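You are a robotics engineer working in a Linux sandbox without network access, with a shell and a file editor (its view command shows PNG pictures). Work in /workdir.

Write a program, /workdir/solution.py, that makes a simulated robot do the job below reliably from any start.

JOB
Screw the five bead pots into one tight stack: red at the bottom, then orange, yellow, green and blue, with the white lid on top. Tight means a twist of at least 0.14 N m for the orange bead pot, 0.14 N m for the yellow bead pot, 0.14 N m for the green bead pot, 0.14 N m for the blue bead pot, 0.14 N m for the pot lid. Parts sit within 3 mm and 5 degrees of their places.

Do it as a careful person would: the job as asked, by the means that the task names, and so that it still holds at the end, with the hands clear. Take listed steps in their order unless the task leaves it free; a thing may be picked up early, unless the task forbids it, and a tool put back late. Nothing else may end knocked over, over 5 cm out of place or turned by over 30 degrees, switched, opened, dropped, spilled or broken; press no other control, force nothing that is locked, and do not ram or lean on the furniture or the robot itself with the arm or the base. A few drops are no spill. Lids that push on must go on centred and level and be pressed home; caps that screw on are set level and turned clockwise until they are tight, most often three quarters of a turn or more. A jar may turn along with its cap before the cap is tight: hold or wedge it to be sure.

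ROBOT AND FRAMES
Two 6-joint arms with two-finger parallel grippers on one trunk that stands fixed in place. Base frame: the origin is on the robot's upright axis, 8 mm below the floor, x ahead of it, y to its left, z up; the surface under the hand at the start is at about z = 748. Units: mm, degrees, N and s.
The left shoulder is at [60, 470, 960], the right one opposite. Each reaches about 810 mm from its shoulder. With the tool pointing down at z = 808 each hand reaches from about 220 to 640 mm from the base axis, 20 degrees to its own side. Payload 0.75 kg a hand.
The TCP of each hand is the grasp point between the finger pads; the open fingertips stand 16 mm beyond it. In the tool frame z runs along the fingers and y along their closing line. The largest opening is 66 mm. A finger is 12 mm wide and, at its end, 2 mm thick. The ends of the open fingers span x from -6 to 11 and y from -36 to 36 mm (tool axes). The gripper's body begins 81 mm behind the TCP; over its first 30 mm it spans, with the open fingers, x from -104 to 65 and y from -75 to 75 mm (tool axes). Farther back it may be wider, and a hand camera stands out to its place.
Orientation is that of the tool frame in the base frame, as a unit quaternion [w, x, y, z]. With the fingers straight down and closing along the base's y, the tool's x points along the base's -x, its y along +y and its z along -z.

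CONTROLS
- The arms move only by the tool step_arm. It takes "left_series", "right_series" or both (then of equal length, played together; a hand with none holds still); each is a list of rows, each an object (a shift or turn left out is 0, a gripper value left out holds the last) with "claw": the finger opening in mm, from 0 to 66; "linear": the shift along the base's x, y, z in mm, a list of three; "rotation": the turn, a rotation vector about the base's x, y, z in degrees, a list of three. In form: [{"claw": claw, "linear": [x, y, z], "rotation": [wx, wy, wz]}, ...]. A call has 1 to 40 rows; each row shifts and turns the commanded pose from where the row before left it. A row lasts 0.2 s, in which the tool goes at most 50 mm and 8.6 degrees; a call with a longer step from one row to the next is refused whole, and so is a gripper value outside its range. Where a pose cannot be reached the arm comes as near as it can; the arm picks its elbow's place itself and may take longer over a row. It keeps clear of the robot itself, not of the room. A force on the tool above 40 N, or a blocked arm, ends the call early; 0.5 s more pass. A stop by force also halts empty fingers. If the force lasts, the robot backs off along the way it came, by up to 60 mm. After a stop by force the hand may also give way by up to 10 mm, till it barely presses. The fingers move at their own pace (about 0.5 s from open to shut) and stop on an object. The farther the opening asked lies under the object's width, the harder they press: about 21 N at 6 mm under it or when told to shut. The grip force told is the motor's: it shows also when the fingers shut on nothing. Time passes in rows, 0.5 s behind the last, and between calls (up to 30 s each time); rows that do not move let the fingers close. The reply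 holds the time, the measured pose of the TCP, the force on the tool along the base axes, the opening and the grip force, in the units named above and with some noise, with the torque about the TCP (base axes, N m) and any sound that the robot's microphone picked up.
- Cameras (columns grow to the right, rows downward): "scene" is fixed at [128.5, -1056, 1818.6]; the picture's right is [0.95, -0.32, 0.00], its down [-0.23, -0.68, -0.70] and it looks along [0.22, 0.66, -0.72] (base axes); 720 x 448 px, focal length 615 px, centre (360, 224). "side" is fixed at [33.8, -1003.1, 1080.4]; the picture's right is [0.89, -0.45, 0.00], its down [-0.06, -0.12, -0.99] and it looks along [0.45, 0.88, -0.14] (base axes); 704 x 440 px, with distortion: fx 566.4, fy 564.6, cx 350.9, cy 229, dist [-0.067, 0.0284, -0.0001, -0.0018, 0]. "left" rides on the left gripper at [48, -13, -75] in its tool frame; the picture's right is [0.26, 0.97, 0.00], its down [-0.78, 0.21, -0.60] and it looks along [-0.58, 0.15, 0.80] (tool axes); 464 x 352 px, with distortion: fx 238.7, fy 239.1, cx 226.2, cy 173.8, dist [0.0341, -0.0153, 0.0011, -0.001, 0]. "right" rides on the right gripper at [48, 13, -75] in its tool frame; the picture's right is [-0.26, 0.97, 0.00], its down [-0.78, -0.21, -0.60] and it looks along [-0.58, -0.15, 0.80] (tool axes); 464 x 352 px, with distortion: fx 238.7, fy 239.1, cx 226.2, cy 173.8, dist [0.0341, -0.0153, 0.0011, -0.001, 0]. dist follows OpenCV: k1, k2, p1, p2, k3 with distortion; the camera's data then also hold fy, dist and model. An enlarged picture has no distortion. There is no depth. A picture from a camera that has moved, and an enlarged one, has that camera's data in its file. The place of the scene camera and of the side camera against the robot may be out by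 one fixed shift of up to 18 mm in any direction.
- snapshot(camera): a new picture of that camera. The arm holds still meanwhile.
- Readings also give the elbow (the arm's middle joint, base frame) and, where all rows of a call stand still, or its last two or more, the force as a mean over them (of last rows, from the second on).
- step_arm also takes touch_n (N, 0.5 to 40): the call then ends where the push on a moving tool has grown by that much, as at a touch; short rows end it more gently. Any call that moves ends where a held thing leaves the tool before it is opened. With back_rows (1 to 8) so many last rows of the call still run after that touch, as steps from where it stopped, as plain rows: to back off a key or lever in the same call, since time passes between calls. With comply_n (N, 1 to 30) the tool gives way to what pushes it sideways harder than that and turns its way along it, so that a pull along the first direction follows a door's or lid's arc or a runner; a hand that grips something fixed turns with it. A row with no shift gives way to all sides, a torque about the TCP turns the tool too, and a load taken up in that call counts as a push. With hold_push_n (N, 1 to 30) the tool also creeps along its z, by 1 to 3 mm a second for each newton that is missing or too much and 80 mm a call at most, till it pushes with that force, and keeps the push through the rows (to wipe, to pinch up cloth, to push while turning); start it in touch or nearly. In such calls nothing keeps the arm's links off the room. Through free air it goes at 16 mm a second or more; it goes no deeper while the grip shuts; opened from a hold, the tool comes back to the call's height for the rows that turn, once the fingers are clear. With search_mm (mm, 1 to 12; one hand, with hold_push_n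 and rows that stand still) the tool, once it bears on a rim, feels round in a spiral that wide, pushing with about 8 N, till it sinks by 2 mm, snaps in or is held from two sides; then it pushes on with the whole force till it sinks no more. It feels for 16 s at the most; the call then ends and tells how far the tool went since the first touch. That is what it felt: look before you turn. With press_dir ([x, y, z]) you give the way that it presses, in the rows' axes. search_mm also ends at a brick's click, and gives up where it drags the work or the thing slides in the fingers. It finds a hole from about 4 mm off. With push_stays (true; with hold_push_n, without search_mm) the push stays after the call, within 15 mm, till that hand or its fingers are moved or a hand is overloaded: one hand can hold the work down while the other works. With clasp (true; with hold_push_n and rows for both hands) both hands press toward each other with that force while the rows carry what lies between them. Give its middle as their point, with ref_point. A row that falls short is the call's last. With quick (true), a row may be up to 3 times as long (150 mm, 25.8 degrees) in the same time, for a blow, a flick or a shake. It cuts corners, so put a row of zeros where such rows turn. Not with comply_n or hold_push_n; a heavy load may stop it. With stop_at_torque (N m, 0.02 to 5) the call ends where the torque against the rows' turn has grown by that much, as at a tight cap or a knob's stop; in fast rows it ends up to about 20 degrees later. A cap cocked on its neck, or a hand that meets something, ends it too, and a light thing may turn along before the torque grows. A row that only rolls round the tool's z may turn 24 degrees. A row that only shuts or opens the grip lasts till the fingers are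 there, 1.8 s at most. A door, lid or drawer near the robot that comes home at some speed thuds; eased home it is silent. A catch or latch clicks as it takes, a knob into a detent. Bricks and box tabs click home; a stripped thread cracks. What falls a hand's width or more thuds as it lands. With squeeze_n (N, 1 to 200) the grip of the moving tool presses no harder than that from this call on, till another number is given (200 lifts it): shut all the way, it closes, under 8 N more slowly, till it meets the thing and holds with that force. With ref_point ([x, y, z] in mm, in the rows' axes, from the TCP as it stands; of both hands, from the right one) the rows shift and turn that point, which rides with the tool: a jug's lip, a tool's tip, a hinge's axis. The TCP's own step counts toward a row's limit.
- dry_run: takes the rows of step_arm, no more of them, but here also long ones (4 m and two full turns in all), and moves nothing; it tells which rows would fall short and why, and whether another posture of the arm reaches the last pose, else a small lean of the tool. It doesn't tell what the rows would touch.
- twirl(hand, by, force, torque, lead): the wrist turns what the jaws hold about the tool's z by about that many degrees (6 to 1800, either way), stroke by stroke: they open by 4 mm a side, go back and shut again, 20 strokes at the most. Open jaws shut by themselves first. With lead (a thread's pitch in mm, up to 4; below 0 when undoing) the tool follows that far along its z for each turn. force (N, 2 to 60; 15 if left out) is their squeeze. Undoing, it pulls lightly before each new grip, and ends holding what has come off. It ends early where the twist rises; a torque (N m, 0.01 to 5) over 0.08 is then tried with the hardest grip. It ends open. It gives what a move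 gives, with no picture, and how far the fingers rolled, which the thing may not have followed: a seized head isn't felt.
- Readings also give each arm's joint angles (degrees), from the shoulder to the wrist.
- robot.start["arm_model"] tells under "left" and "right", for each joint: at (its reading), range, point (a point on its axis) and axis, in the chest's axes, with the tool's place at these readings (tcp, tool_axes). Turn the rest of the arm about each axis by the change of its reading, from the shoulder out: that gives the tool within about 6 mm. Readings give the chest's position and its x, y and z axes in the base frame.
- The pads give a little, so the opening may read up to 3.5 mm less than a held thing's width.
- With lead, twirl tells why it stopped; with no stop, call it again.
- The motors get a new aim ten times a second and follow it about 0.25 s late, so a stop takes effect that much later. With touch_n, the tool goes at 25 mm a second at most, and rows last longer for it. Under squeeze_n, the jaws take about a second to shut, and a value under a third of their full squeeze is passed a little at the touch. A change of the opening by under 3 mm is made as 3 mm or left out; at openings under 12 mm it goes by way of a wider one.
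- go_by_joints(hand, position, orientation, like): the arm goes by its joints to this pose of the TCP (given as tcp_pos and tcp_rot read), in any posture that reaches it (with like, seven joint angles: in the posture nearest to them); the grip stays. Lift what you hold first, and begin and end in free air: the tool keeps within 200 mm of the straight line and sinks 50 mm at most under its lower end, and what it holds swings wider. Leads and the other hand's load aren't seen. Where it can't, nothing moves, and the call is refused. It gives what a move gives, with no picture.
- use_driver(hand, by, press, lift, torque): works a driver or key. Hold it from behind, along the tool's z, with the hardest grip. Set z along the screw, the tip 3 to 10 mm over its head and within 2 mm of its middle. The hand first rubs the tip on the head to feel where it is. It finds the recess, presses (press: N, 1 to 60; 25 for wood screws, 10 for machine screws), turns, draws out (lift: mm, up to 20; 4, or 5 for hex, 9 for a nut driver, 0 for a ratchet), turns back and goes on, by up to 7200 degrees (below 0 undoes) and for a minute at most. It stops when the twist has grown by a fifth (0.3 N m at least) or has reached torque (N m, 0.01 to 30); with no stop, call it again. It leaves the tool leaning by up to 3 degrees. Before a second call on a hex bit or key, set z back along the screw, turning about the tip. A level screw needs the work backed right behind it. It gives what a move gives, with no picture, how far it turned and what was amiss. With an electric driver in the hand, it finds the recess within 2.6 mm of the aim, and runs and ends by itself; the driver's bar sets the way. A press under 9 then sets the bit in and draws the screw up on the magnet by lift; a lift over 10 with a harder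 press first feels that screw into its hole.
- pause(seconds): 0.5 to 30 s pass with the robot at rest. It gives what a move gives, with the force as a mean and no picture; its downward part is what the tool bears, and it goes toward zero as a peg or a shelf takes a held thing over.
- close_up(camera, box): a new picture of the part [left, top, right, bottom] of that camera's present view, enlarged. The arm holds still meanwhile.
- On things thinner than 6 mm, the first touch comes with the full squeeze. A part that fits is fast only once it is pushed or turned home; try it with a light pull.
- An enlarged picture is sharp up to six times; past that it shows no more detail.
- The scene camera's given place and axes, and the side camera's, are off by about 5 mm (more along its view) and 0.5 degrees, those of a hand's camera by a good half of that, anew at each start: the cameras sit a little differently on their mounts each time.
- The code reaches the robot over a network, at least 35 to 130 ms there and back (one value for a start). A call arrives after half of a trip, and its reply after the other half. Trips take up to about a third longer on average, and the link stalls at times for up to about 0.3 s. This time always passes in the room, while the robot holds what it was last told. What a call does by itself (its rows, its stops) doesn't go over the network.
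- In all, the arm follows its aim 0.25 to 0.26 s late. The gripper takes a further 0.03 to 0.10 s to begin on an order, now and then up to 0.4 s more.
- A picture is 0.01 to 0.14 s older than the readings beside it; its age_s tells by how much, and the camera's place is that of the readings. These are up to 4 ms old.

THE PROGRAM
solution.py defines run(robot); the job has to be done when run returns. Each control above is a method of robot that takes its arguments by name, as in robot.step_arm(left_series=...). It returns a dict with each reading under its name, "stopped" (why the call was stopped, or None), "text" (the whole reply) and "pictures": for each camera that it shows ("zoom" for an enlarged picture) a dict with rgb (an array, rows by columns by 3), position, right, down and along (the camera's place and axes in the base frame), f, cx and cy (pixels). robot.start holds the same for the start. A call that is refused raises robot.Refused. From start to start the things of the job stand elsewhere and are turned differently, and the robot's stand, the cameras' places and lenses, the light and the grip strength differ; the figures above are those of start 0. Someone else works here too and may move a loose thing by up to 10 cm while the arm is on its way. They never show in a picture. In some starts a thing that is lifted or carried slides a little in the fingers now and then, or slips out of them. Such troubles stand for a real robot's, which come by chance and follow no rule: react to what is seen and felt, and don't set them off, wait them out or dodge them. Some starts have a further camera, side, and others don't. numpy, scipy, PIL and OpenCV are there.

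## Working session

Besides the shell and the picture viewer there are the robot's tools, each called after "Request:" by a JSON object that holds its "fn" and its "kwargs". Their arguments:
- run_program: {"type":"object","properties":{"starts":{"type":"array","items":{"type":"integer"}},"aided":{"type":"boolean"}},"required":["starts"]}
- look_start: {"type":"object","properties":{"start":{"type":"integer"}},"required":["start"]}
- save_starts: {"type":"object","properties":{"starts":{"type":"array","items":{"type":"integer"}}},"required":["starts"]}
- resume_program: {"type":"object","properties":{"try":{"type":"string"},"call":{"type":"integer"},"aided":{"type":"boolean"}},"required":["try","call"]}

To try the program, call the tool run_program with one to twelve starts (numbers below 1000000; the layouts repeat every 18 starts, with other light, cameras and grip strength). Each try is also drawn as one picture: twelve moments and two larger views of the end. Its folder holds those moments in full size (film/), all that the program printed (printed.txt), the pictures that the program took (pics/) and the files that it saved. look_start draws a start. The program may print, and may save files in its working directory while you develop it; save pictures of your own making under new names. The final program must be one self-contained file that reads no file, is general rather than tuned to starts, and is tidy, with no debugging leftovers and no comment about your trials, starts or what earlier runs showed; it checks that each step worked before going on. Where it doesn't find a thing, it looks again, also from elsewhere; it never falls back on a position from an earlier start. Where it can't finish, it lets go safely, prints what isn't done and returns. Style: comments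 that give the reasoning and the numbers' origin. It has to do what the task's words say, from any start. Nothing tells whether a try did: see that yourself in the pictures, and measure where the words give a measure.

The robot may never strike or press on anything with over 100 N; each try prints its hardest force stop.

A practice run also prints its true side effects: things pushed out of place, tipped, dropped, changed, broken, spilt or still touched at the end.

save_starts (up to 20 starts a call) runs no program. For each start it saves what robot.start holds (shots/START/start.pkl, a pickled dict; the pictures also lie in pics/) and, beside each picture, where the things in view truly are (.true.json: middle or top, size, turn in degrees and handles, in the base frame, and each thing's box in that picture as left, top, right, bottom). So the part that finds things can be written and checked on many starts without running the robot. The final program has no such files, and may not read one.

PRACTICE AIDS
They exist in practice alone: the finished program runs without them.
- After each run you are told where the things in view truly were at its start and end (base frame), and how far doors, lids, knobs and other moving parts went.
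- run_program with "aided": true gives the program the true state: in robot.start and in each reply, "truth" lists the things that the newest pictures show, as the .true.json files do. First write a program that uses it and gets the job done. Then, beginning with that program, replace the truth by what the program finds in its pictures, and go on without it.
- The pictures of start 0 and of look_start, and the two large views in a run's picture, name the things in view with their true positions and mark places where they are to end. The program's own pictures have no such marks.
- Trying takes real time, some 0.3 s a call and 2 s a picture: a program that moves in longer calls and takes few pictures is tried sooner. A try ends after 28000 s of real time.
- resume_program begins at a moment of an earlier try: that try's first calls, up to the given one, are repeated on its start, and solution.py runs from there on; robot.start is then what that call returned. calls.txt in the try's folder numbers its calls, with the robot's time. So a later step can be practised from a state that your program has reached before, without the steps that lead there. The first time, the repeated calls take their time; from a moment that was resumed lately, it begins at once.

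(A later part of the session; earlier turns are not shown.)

```bash
cd /workdir && wc -l src/*.py && cat src/10_head.py src/20_arm.py
```

```text
   40 src/10_head.py
  287 src/20_arm.py
   69 src/30_view.py
  142 src/40_calib.py
  107 src/50_parts.py
  390 src/60_job.py
 1035 total
"""Screw five bead pots and their lid into one tight stack."""
import copy
import itertools

import cv2
import numpy as np
from scipy.ndimage import gaussian_filter1d, uniform_filter1d
from scipy.optimize import differential_evolution, least_squares
from scipy.spatial.transform import Rotation

X, Y, Z = np.eye(3)
TOOL_DOWN = np.diag([-1.0, 1.0, -1.0])

# The kit's measures (mm).
POTS = ("red", "orange", "yellow", "green", "blue")
PARTS = POTS + ("lid",)
RADIUS = 25.0
POT_HEIGHT, LID_HEIGHT = 34.0, 12.0
BAND_HEIGHT = 10.0
STOREY = 28.0
FELT_HALF = np.array([102.0, 272.0])
RIM_WIDTH = BOARD_HEIGHT = 8.0


class Trouble(Exception):
    """A step did not work out."""


def turn(axis, degrees):
    """Matrix of a turn about a unit axis."""
    return Rotation.from_rotvec(np.multiply(axis, degrees), degrees=True).as_matrix()


def flat_distance(a, b):
    return float(np.hypot(a[0] - b[0], a[1] - b[1]))


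def unit(vectors):
    return vectors / np.linalg.norm(vectors, axis=-1, keepdims=True)


class Link:
    """The robot's controls, keeping the newest readings."""

    def __init__(self, robot):
        self.robot = robot
        self.now = dict(robot.start)

    def call(self, control, **arguments):
        reply = getattr(self.robot, control)(**arguments)
        self.now.update(reply)
        return reply


class Chain:
    """An arm's kinematics as its motors tell them: base frame, six angles in degrees."""

    USED = [0, 1, 3, 4, 5, 6]  # the third of the seven listed joints is fixed

    def __init__(self, start, hand):
        model = start["arm_model"][hand]
        chest, axes = np.array(start["chest position"]), np.array(start["chest axes"])
        self.at = np.array(model["at"])[self.USED]
        self.limits = np.array(model["range"])[self.USED]
        self.points = chest + np.array(model["point"])[self.USED] @ axes
        self.axes = np.array(model["axis"])[self.USED] @ axes
        self.axes /= np.linalg.norm(self.axes, axis=1, keepdims=True)
        self.tcp = chest + np.array(model["tcp"]) @ axes
        self.tool = Rotation.from_matrix((np.array(model["tool_axes"]) @ axes).T).as_matrix()

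    def forward(self, q):
        """Position and axes of the tool, and the Jacobian (per radian)."""
        rotation, shift = np.eye(3), np.zeros(3)
        axes, points = [], []
        for axis, point, step in zip(self.axes, self.points, turn(self.axes, (q - self.at)[:, None])):
            axes.append(rotation @ axis)
            points.append(rotation @ point + shift)
            shift = shift + rotation @ (point - step @ point)
            rotation = rotation @ step
        position = rotation @ self.tcp + shift
        jacobian = np.hstack([np.cross(axes, position - np.array(points)), axes]).T
        return position, rotation @ self.tool, jacobian

    def inverse(self, position, axes, q):
        """Angles near q that give this pose, and how far they miss it (mm)."""
        weight = np.array([1, 1, 1, 200, 200, 200])  # a radian counts as the hand's length
        for _ in range(60):
            p, r, jacobian = self.forward(q)
            miss = np.r_[position - p, Rotation.from_matrix(axes @ r.T).as_rotvec()] * weight
            if np.linalg.norm(miss) < 1e-3:
                break
            j = jacobian * weight[:, None]
            step = np.linalg.solve(j.T @ j + 4 * np.eye(6), j.T @ miss)
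            q = q + np.degrees(step) * min(1, 0.3 / np.abs(step).max())
        return q, np.linalg.norm(miss)


class Errors:
    """What separates an arm's readings from the truth, and where it finds the board."""

    # Expected sizes: offsets of the five joints after the waist (deg; the waist's merges with the
    # board's place), bending of shoulder and elbow under weight (deg), shift of the hand (mm), turn
    # of the camera on its mount (deg); then the board's x, y, z and yaw, which are all but free.
    SPREAD = np.array([1, 1, 3, 3, 3, 1.5, 1.5, 0.4, 0.4, 0.4, 0.3, 0.3, 0.3, 1e6, 1e6, 1e6, 1e6])

    def __init__(self, values, mount_shift=(0, 0, 0)):
        self.values = values
        self.mount_shift, self.mount_turn = np.array(mount_shift), turn(values[10:13], 1)
        self.board, self.board_axes = values[13:16], turn(Z, values[16])

    def offsets(self, q):
        """True angles less read ones. The levers are counted from a middling posture."""
        upper, fore = np.sin(np.radians([q[1], q[1] + q[2]]))
        offsets = np.r_[0, self.values[:5]]
        offsets[1:3] += self.values[5:7] * [upper + 0.7 * fore - 1.2, fore - 0.9]
        return offsets

    def to_board(self, position):
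        return (position - self.board) @ self.board_axes

    def to_base(self, position):
        return self.board + self.board_axes @ position

    def tool_pose(self, chain, q):
        """The tool's true position and axes in the board frame."""
        position, axes, _ = chain.forward(q + self.offsets(q))
        return self.to_board(position + axes @ self.values[7:10]), self.board_axes.T @ axes


class Arm:
    """Moves one arm by its true pose in the board frame.

    A stance is (x, y, z, twist, lean): the TCP, the hand's clockwise turn seen from above (0 with
    its camera toward the shoulder) and how far the fingers lean away from the camera's side. The
    fingers always close along a level line.
    """

    FRICTION = np.array([0.28, 0.7, 0.35, 0.05, 0.08, 0.3])  # a joint stops this short (deg)
    STIFFNESS = np.array([43, 265, 227, 10.4, 37.1, 10.4])  # of the joints (N m per radian)
    CLOSE_ENOUGH = np.array([0.06, 0.07, 0.1, 0.2, 0.2, 0.3])  # each about 0.6 mm at the TCP

    def __init__(self, link, hand):
        self.link, self.hand = link, hand
        self.side = 1 if hand == "left" else -1
        self.chain = Chain(link.robot.start, hand)
        self.roll_sign = np.sign(self.chain.axes[5] @ self.chain.tool[:, 2])
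        self.errors = Errors(np.zeros(len(Errors.SPREAD)))
        self.friction = np.tile(self.FRICTION, (3, 1))  # learnt as it goes; row 1 forward, row -1 back
        self.aim = None  # the joint angles last commanded
        self.stance = None
        self.whole_view = None

    def read(self, name):
        return np.array(self.link.now[f"{self.hand}_{name}"], float)

    def angles(self):
        """The joint angles, refined by the TCP's reading, which is told more finely."""
        axes = Rotation.from_quat(self.read("tcp_rot"), scalar_first=True).as_matrix()
        return self.chain.inverse(self.read("tcp_pos"), axes, self.read("joint angles")[Chain.USED])[0]

    def pose(self):
        return self.errors.tool_pose(self.chain, self.angles())

    def shoulder(self):
        return self.errors.to_board(self.chain.points[1])

    def heading(self, position):
        """Direction from the shoulder to a place (deg)."""
        out = position[:2] - self.shoulder()[:2]
        return np.degrees(np.arctan2(out[1], out[0]))

    def axes_at(self, stance):
        return turn(Z, self.heading(stance) - stance[3]) @ turn(Y, -stance[4]) @ TOOL_DOWN

    def solve(self, stance, elbow_bend=15):
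        """The angles to be read in a stance, or None if it is out of reach."""
        position = self.errors.to_base(stance[:3])
        out = position - self.chain.points[1]
        waist = np.degrees(np.arctan2(out[1], out[0])) * self.chain.axes[0, 2]
        pitch = 70 - stance[4] if stance[4] < 50 else -35  # a hand lying nearly flat bends the wrist back
        seed = np.array([waist, 35, 145 - stance[4] - pitch, 0, pitch, self.roll_sign * stance[3]])
        q, miss = self.chain.inverse(position, self.errors.board_axes @ self.axes_at(stance), seed)
        q = q - self.errors.offsets(q - self.errors.offsets(q))
        inside = np.all((q > self.chain.limits[:, 0] + 2) & (q < self.chain.limits[:, 1] - 2))
        return q if miss < 0.1 and inside and q[2] > elbow_bend else None

    @staticmethod
    def sag(q):
        """What shoulder and elbow must be told in addition to bear the arm's weight (deg)."""
        return np.array([0, -0.5 - 1.25 * np.sin(np.radians(q[1])), -0.35, 0, 0, 0])

    def jump(self, aim):
        """Command these angles by go_by_joints, the one control that sets the aim absolutely."""
        position, axes, _ = self.chain.forward(aim)
        self.link.call("go_by_joints", hand=self.hand, position=position.tolist(),
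                       orientation=Rotation.from_matrix(axes).as_quat(scalar_first=True).tolist(),
                       like=np.insert(aim, 2, 0).tolist())
        self.aim = aim

    def swing(self, position, twist, lean):
        """Go to a stance by the joints, which can change the wrist's posture. For free air only."""
        self.stance = np.r_[position, twist, lean].astype(float)
        q = self.solve(self.stance)
        if q is None:
            raise Trouble(f"the {self.hand} hand cannot reach {np.round(self.stance)}")
        self.jump(q + self.sag(q))

    def take_stance(self):
        """Adopt the stance that the arm is in."""
        position, axes = self.pose()
        ahead = np.cross(axes[:, 1], Z)
        twist = self.heading(position) - np.degrees(np.arctan2(ahead[1], ahead[0]))
        self.stance = np.r_[position, (twist + 180) % 360 - 180, np.degrees(np.arcsin(axes[:, 2] @ ahead))]

    def drive(self, aims):
        """Command a series of joint angles, one a row."""
        poses = [self.chain.forward(q)[:2] for q in [self.aim, *aims]]
        rows = [{"linear": (p1 - p0).tolist(),
                 "rotation": Rotation.from_matrix(r1 @ r0.T).as_rotvec(degrees=True).tolist()}
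                for (p0, r0), (p1, r1) in zip(poses, poses[1:])]
        self.aim = aims[-1]
        for first in range(0, len(rows), 40):
            reply = self.link.call("step_arm", **{f"{self.hand}_series": rows[first:first + 40]})
            if reply["stopped"] or "out of reach" in reply["text"]:
                self.relax()
                self.take_stance()
                raise Trouble(f"the {self.hand} arm: {reply['stopped'] or 'out of reach'}")

    def follow(self, path):
        """Make the joints pass through these angles, leading each by its friction."""
        start = last = self.angles()
        way, aims, joints = np.zeros(6, int), [], range(6)
        for q in path:
            moves = np.abs(q - last) > self.CLOSE_ENOUGH
            way[moves] = np.sign(q - last)[moves]
            lead = way * self.friction[way, joints]
            if not aims:  # take up the slack first
                aims.append(np.r_[(start + self.sag(start) + lead)[:3], self.aim[3:]])
            last = np.where(moves, q, last)
            aims.append(q + self.sag(q) + lead)
        self.drive(aims)
        # Short moves are the ones that must end well, so the leads are learnt from them.
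        short = np.abs(last - start) < 1.5
        self.friction[way, joints] += 0.3 * short * way * np.clip(q - self.angles(), -0.3, 0.3)
        self.friction = np.clip(self.friction, 0.3 * self.FRICTION, 2 * self.FRICTION)
        # Left with its whole lead a joint would creep on at the next tremor. The jump also mends
        # the robot's own aim, which fast rows leave a few millimetres off.
        self.jump(self.aim - 0.7 * lead)

    def relax(self):
        """Aim at where the arm is, so that friction holds every joint fast."""
        q = self.angles()
        self.jump(q + self.sag(q))

    def move(self, position, twist=None, lean=None, step=25.0):
        """Go straight to a stance, at most `step` mm a row, easing in and out."""
        goal = np.r_[position, self.stance[3] if twist is None else twist,
                     self.stance[4] if lean is None else lean]
        way = goal - self.stance
        length, angle = np.linalg.norm(way[:3]), np.hypot(*way[3:])
        # 8 degrees a row at most, of which the waist's swing takes up to one for every 4 mm.
        parts = np.linspace(0, 1, int(1.5 * max(length / step, (angle + length / 4) / 8)) + 3)[1:]
        path = [self.solve(self.stance + way * t * t * (3 - 2 * t)) for t in parts]
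        if any(q is None for q in path):
            raise Trouble(f"the {self.hand} hand cannot reach {np.round(goal)}")
        self.stance = goal
        self.follow(path)

    def settle(self, position, step=4.0):
        """Move, and again until the miss is down to the wrist's tremor of about 1 mm."""
        for _ in range(8):
            self.move(position, step=step)
            miss = position - self.pose()[0]
            if np.hypot(*miss[:2]) < 1.2 and abs(miss[2]) < 1.0:
                break
        note("settle", _, self.pose()[0] - position, np.degrees(self.pose()[1][:2, 2]))

    def press_lead(self, q, force):
        """By how much the aims must lead the joints to press straight down, with no sideways push."""
        return np.degrees(-force * self.chain.forward(q)[2][2] / 1000 / self.STIFFNESS)

    def press(self, force):
        """Bear down where the hand is now; a force of 0 relaxes the arm."""
        q = self.angles()
        self.drive(list(np.linspace(self.aim, q + self.sag(q) + self.press_lead(q, force), 6)[1:]))
        self.stance[:3] = self.pose()[0]

    def roll(self, degrees):
        """Turn the last joint alone, clockwise seen from above, 15 degrees a row."""
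        goal = self.aim + np.r_[np.zeros(5), self.roll_sign * degrees]
        self.stance[3] += degrees
        self.drive(list(np.linspace(self.aim, goal, int(abs(degrees) / 15) + 2)[1:]))

    def twist(self, count=4):
        """The torque against a clockwise turn, friction included; a mean, as a reading scatters by 0.03 N m."""
        readings = []
        for _ in range(count):
            self.link.call("pause", seconds=0.5)
            readings.append(self.read("moment")[2])
        return np.mean(readings)

    def grip(self, opening):
        self.link.call("step_arm", **{f"{self.hand}_series": [{"claw": opening}]})

    def look(self, box=None):
        """A picture of the hand's camera, or an enlarged part of it."""
        if box is None:
            picture = self.link.call("snapshot", camera=self.hand)["pictures"][self.hand]
        else:
            picture = self.link.call("close_up", camera=self.hand, box=box)["pictures"]["zoom"]
        view = View(picture, self.chain, self.angles(), self.errors)
        if box is None:
            self.whole_view = view
        return view

    def zoom(self, *feet):
        """An enlarged picture of parts that stand at these places."""
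        view = copy.copy(self.whole_view)
        view.q = self.angles()
        view.place(self.errors)
        pixels = view.project(np.concatenate([foot + 32 * spokes(X, 165, 12) + z * Z
                                              for foot in feet for z in (0, STOREY)]))
        low, high = np.maximum(pixels.min(0), 0), np.minimum(pixels.max(0), view.size)
        size = view.size // 8 * np.clip(np.ceil(8 * np.max((high - low) / view.size)), 3, 7)
        corner = np.clip((low + high - size) // 2, 0, view.size - size)
        return self.look([int(v) for v in (*corner, *(corner + size))])
```

```bash
cd /workdir && cat src/30_view.py src/40_calib.py src/50_parts.py
```

```text
class View:
    """A hand camera's picture together with the camera's true place in the board frame."""

    def __init__(self, picture, chain, q, errors):
        self.rgb = np.asarray(picture["rgb"], np.float32)
        self.size = np.array(self.rgb.shape[1::-1])
        self.focal = np.array([picture["f"], picture.get("fy", picture["f"])])
        self.centre = np.array([picture["cx"], picture["cy"]]) - 0.5  # to pixel middles
        self.distortion = picture.get("dist", np.zeros(5))
        self.chain, self.q = chain, q
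        tcp, tool, _ = chain.forward(q)
        axes = Rotation.from_matrix(np.transpose([picture[k] for k in ("right", "down", "along")]))
        self.mount = (np.array(picture["position"]) - tcp) @ tool, tool.T @ axes.as_matrix()
        self.place(errors)

    def place(self, errors):
        self.tcp, self.tool = errors.tool_pose(self.chain, self.q)
        self.position = self.tcp + self.tool @ (self.mount[0] + errors.mount_shift)
        self.axes = self.tool @ errors.mount_turn @ self.mount[1]

    def lens(self, points):
        """Pixels of points given in the camera's own axes."""
        depth = np.maximum(points[..., 2], 1)
        x, y = points[..., 0] / depth, points[..., 1] / depth
        k1, k2, p1, p2, k3 = self.distortion
        r2 = np.minimum(x * x + y * y, 2.5)  # the polynomial holds only within the picture
        gain = 1 + r2 * (k1 + r2 * (k2 + r2 * k3))
        return self.centre + self.focal * np.stack([x * gain + 2 * p1 * x * y + p2 * (r2 + 2 * x * x),
                                                    y * gain + 2 * p2 * x * y + p1 * (r2 + 2 * y * y)], -1)

    def project(self, points):
        return self.lens((points - self.position) @ self.axes)

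    def shows(self, pixels):
        return np.all((pixels > 2) & (pixels < self.size - 3), axis=-1)


def sample(image, pixels):
    """An image's values at an array of pixels with two or more leading axes."""
    grid = pixels.reshape(-1, pixels.shape[-2], 2).astype(np.float32)
    values = cv2.remap(image, grid, None, cv2.INTER_LINEAR, borderMode=cv2.BORDER_REPLICATE)
    return values.reshape(pixels.shape[:-1] + image.shape[2:])


def match(view, image, points, across, reach):
    """Shift an outline until it lies on an image's edges.

    A grey image is to be higher at points + across than at points - across, a coloured one just
    different. The rows of `reach` span the shifts to try. Gives the best shift, and the contrast that each point has there.
    """
    image = cv2.GaussianBlur(image, (0, 0), 0.8)
    grid = np.stack(np.meshgrid(*[np.linspace(-1, 1, 13)] * len(reach)), -1).reshape(-1, len(reach)) @ reach
    spacing = np.linalg.norm(reach[0]) / 6
    length = np.linalg.norm(across, axis=1, keepdims=True)
    shift = np.zeros(3)
    while True:
        at = view.project(points + (shift + grid)[:, None])
        side = view.project(points + shift + across * np.maximum(1, spacing / length)) - view.project(points + shift)
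        contrasts = np.array([sample(image, at + k * side) - sample(image, at - k * side) for k in (0.3, 0.6, 1)])
        if image.ndim == 3:
            contrasts = np.linalg.norm(contrasts, axis=-1)
        # asinh lets many fair edges outweigh a few very strong ones.
        best = np.arcsinh(contrasts / 0.15).sum((0, 2)).argmax()
        shift = shift + grid[best]
        if spacing < 0.1:
            return shift, contrasts[-1, best]
        grid, spacing = grid / 3, spacing / 3


def felt_outline():
    """Points every 8 mm along the felt's edge, and their outward normals."""
    points, normals = [], []
    for across, along in ((X, Y), (Y, X)):
        half = FELT_HALF @ along[:2] - 10
        for normal in (across, -across):
            for t in np.arange(-half, half + 1, 8):
                points.append(normal * (FELT_HALF @ across[:2]) + along * t)
                normals.append(normal)
    return np.array(points), np.array(normals)


OUTLINE, OUTWARD = felt_outline()


def spot_board(view):
    """Find the wooden rim in an uncalibrated view: the board's pose and a function from board points to pixels."""
    light = np.log(cv2.GaussianBlur(view.rgb, (0, 0), 1) + 10)
    warmth = cv2.morphologyEx(light[..., 0] - light[..., 2], cv2.MORPH_TOPHAT, np.ones((15, 15)))
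    distance = cv2.distanceTransform(np.uint8(warmth < 0.2), cv2.DIST_L2, 3)
    rim = OUTLINE[::2] + OUTWARD[::2] * RIM_WIDTH / 2

    def pixels(points, trials):
        in_base = points @ turn(Z, -trials[:, 3:4]) + trials[:, None, :3]
        camera = turn(trials[:, 4:] @ [X, Y], 1) @ view.axes
        return view.lens((in_base - view.position) @ camera)

    def misfit(trials):
        at = pixels(rim, trials.T)
        return np.where(view.shows(at), np.sqrt(np.minimum(sample(distance, at), 25)), 5).mean(1)

    # The board's x, y, z and yaw: anywhere ahead within both arms' reach. Then the camera's tilt.
    bounds = [(400, 640), (-130, 130), (715, 785), (-20, 20), (-8, 8), (-8, 8)]
    best = min((differential_evolution(misfit, bounds, popsize=30, maxiter=150, seed=seed, polish=False,
                                       vectorized=True, updating="deferred") for seed in range(3)),
               key=lambda result: result.fun)
    return best.x[:4], lambda points: pixels(points.reshape(-1, 3), best.x[None]).reshape(*points.shape[:-1], 2)


def rim_edges(view, project, reach):
    """Where felt meets wood, within `reach` mm of where `project` expects it.

    Gives the numbers of the outline's points that were found, their pixels and the edge's normals.
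    """
    steps = np.arange(-reach - 14, reach + 22, 0.5)
    pixels = project(OUTLINE[:, None] + OUTWARD[:, None] * steps[:, None])
    profiles = sample(cv2.GaussianBlur(view.rgb, (0, 0), 0.7), pixels)
    light = uniform_filter1d(np.log(profiles + 6), 9, axis=1)
    red, warmth = light[..., 0], light[..., 0] - light[..., 2]
    at = np.flatnonzero(np.abs(steps) <= reach)
    inner, felt, wood, table = at - 18, at - 9, at + 8, at + 36  # in half millimetres
    # Wood is warmer than felt and table, and brighter than felt, though less so than a finger's edge.
    rise = red[:, wood] - red[:, felt]
    likely = (view.shows(pixels[:, inner]) & view.shows(pixels[:, table]) & (rise > 0.12) & (rise < 1)
              & (np.abs(red[:, felt] - red[:, inner]) < 0.3) & (red[:, table] > red[:, felt] - 0.3))
    score = likely * np.minimum(warmth[:, wood] - warmth[:, felt], 1.5 * (warmth[:, wood] - warmth[:, table]))
    found = np.flatnonzero(score.max(1) > 0.2)
    slope = gaussian_filter1d(profiles[..., 0], 1.5, axis=1, order=1)
    offsets = []
    for n in found:
        first = at[score[n].argmax()] - 6
        peak = first + slope[n, first:first + 12].argmax()
        a, b, c = slope[n, peak - 1:peak + 2]
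        offsets.append(steps[peak] + np.clip(0.25 * (a - c) / min(a - 2 * b + c, -1e-6), -0.5, 0.5))
    points = OUTLINE[found] + OUTWARD[found] * np.reshape(offsets, (-1, 1))
    along = project(points + np.cross(OUTWARD[found], Z)) - project(points)
    return found, project(points), along[:, ::-1] * [-1, 1] / np.linalg.norm(along, axis=1, keepdims=True)


def fit_errors(views, edges, errors):
    """The errors that best explain the rim in all views, and each edge point's miss in pixels."""
    def misses(values):
        trial = Errors(values, errors.mount_shift)
        for view in views:
            view.place(trial)
        return np.concatenate([((view.project(OUTLINE[found]) - pixels) * normals).sum(1)
                               for view, (found, pixels, normals) in zip(views, edges)])

    values = least_squares(lambda v: np.r_[misses(v), v / Errors.SPREAD], errors.values,
                           loss="soft_l1", f_scale=0.5, x_scale="jac", max_nfev=40).x
    return Errors(values, errors.mount_shift), np.abs(misses(values))


# A fingertip's outline as the hand's camera sees it (tool frame, y from the pad): upper edge, end
# and lower edge, each with its two ends and the direction that leads off the finger.
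FINGER_EDGES = np.array([[[8.99, 2.8, 14], [11.28, 8.36, 2], [0.7, 0, 0.7]],
                         [[7.2, 0.03, 15.84], [0, -0.07, 15.61], [0, -1, 0]],
                         [[-2.08, 0.22, 13], [-6.74, 1.53, 0], [0, -1, 0]]])


def camera_shift(view, opening):
    """The camera's shift on its mount, from where it sees the black fingertips, and the fit's quality."""
    part = np.linspace(0, 1, 12)[:, None]
    points = np.concatenate([a + (b - a) * part for a, b, _ in FINGER_EDGES]) + Y * opening / 2
    across = 0.5 * np.repeat(FINGER_EDGES[:, 2], len(part), axis=0)
    points, across = (np.concatenate([v, v * [1, -1, 1]]) @ view.tool.T for v in (points, across))
    shift, contrast = match(view, np.log(view.rgb.mean(2) + 40), view.tcp + points, across, 8 * view.tool.T)
    return -shift @ view.tool, np.mean(contrast > 0.1)


# Stances for calibration, for the left hand (the right one mirrors them): x, y, z, the direction in
# which the camera looks, lean. Much roll and some lean tell the wrist's offsets apart.
SURVEY = [(-35, 300, 220, -90, 0), (-55, 220, 230, -30, 0), (-85, 130, 180, 40, 0), (-85, 100, 180, -170, 0),
          (-95, 40, 180, -45, 20), (-175, 0, 190, -50, 0), (-175, 0, 130, 50, 0), (-185, 200, 250, 0, 0)]
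PARK = np.array([280, 400, 980])  # base frame: high up before the shoulder, out of the other arm's way


def face(arm, position, direction, lean=0):
    """Go to a place with the camera looking in a given direction (deg from the board's x)."""
    twist = (arm.heading(position) - direction + 180) % 360 - 180
    arm.move(position, np.clip(twist, -160, 160), lean, step=35)


def calibrate(arm):
    """Learn the arm's errors and the board's place, starting from its parking place."""
    mirror = np.array([1, arm.side, 1])
    arm.grip(49)
    view = arm.look([116, 40, 348, 216])
    shift, quality = camera_shift(view, arm.read("gripper_width"))
    arm.grip(66)
    if quality < 0.7:
        raise Trouble(f"the {arm.hand} camera does not show the fingers")
    # Until the board is found, the arm's frame is the base frame.
    face(arm, np.array([480, 310, 980]) * mirror, -90 * arm.side)
    views = [arm.look()]
    board, project = spot_board(views[0])
    edges = [rim_edges(views[0], project, 8)]
    arm.errors, _ = fit_errors(views, edges, Errors(np.r_[np.zeros(13), board], shift))
    arm.stance[:3] = arm.pose()[0]
    for *position, direction, lean in SURVEY[1:]:
        face(arm, position * mirror, direction * arm.side, lean)
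        views.append(arm.look())
        edges.append(rim_edges(views[-1], views[-1].project, 20))
        arm.errors, _ = fit_errors(views, edges, arm.errors)
    edges = [rim_edges(view, view.project, 4) for view in views]
    arm.errors, misses = fit_errors(views, edges, arm.errors)
    note("cal", arm.hand, len(misses), np.median(misses), np.mean(misses > 1), arm.errors.values, shift)
    if len(misses) < 200 or np.mean(misses > 1) > 0.2:
        raise Trouble(f"the {arm.hand} camera's views of the board do not agree")
    return views


# Hue of each pot in the plane of `chroma` (deg).
HUE = {"red": -10, "orange": 18, "yellow": 52, "green": 152, "blue": -131}


def chroma(rgb):
    """Colour as a point in a plane where brightness drops out and a colour cast is a mere shift."""
    return np.log(rgb + 8) @ np.float32([[1, 0], [-0.5, 0.866], [-0.5, -0.866]])


def likeness(view, part):
    """An image that is high on a part: its colour, or brightness for the white lid."""
    if part == "lid":
        return np.log(view.rgb.min(2) + 8)
    return chroma(view.rgb) @ np.float32(turn(Z, HUE[part])[:2, 0])


def spokes(toward, half_angle, count):
    """Level unit vectors fanned out to both sides of a direction."""
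    angles = np.arctan2(toward[1], toward[0]) + np.radians(np.linspace(-half_angle, half_angle, count))
    return np.stack([np.cos(angles), np.sin(angles), np.zeros(count)], 1)


def near_side(eye):
    """Half the angle of a part's wall that shows from `eye` (deg)."""
    return np.degrees(np.arccos(RADIUS / max(np.hypot(*eye[:2]), 30)))


def band_outline(eye):
    """Lower edge, upper edge and sides of a pot's colour band; `eye` and all count from its foot."""
    out = spokes(eye, 0.9 * near_side(eye), 24)
    sides = np.repeat(spokes(eye, near_side(eye), 2), 3, axis=0)
    heights = np.tile([2.5, 5, 7.5], 2)[:, None]
    return (np.concatenate([RADIUS * out, RADIUS * out + BAND_HEIGHT * Z, RADIUS * sides + heights * Z]),
            0.6 * np.concatenate([Z - out, out - Z, -sides]))


def bead_outline(eye):
    """Far edge of the beads' top layer."""
    out = spokes(-eye, 105, 48)
    middles = 19.25 * out + 25 * Z
    off = np.cross(np.cross(Z, out), eye - middles)
    off /= np.linalg.norm(off, axis=1, keepdims=True)
    return middles + 2.4 * off, -1.8 * off


def lid_outline(eye):
    """The lid's top, and the near part of its lower edge. Its knurls make it look a little small."""
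    top, bottom = spokes(-eye, 177, 60), spokes(eye, 0.9 * near_side(eye), 16)
    return np.concatenate([24.6 * top + LID_HEIGHT * Z, 24.6 * bottom]), -0.8 * np.concatenate([top, bottom])


def locate(view, part, foot, reach, level=True, band_only=False):
    """Where an upright part's foot is, within about `reach` mm of a guess; None if it is not there.

    With `level` the guess's height is taken as known.
    """
    eye = view.position - foot
    pieces = [lid_outline] if part == "lid" else [band_outline] if band_only else [band_outline, bead_outline]
    points, across = (np.concatenate(v) for v in zip(*[piece(eye) for piece in pieces]))
    beside = unit(np.cross(eye, Z))
    span = [X, Y] if level else [beside, np.cross(beside, unit(eye)), 1.5 * unit(eye)]
    # In the hand's shadow the white lid is as often darker than the pale table as lighter.
    image = np.dstack([likeness(view, part), 2 * chroma(view.rgb)]) if part == "lid" else likeness(view, part)
    shift, contrast = match(view, image, foot + points, across, reach * np.array(span))
    seen = view.shows(view.project(foot + shift + points))
    quality = np.mean(seen & (contrast > 0.08))
    note("loc", part, foot + shift, quality, view=view, pts=foot + shift + points)
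    return foot + shift if quality > 0.6 else None


def ground(places):
    """Height of the board or the table under places."""
    on_board = np.all(np.abs(places[..., :2]) < FELT_HALF + RIM_WIDTH, axis=-1)
    return np.where(on_board, 0, -BOARD_HEIGHT)


def blobs(view, part, height=0):
    """Round patches that may be this part, best first: (foot, hue against their surroundings)."""
    # From the robot's platform to just behind the board, short of the leaflet and its pictures.
    feet = np.stack(np.meshgrid(np.arange(-280, 140, 4.0), np.arange(-400, 400, 4.0), 0), -1).reshape(-1, 3)
    feet[:, 2] = ground(feet) + height
    middles = feet + Z * (LID_HEIGHT if part == "lid" else 16)
    seen = view.shows(view.project(middles))
    feet, middles = feet[seen], middles[seen, None]
    if not len(feet):
        return []
    circle = spokes(X, 165, 12)[None]
    if part != "lid":
        # A pot is about as high as wide, so it looks round from any side: face the circle to the camera.
        sight = unit(middles - view.position)
        level = unit(np.cross(sight, view.axes[:, 1]))
        circle = circle[..., :1] * level + circle[..., 1:2] * np.cross(sight, level)
    disc = view.project(middles + np.concatenate([8 * circle[:, ::2], (20 if part == "lid" else 17) * circle], 1))
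    ring = view.project(middles + 35 * circle)
    image = cv2.GaussianBlur(likeness(view, part), (0, 0), 1)
    score = np.percentile(sample(image, disc), 15, axis=1) - np.percentile(sample(image, ring), 70, axis=1)
    colours = cv2.GaussianBlur(chroma(view.rgb), (0, 0), 1)
    found = []
    while score.max() > (0.2 if part == "lid" else 0.1) and len(found) < 6:
        best = score.argmax()
        near = np.linalg.norm(feet - feet[best], axis=1) < 40
        a, b = np.median(sample(colours, disc[[best]])[0], 0) - np.median(sample(colours, ring[[best]])[0], 0)
        found.append((feet[near & (score > 0.7 * score[best])].mean(0), float(np.degrees(np.arctan2(b, a)))))
        score[near] = 0
    return found
```

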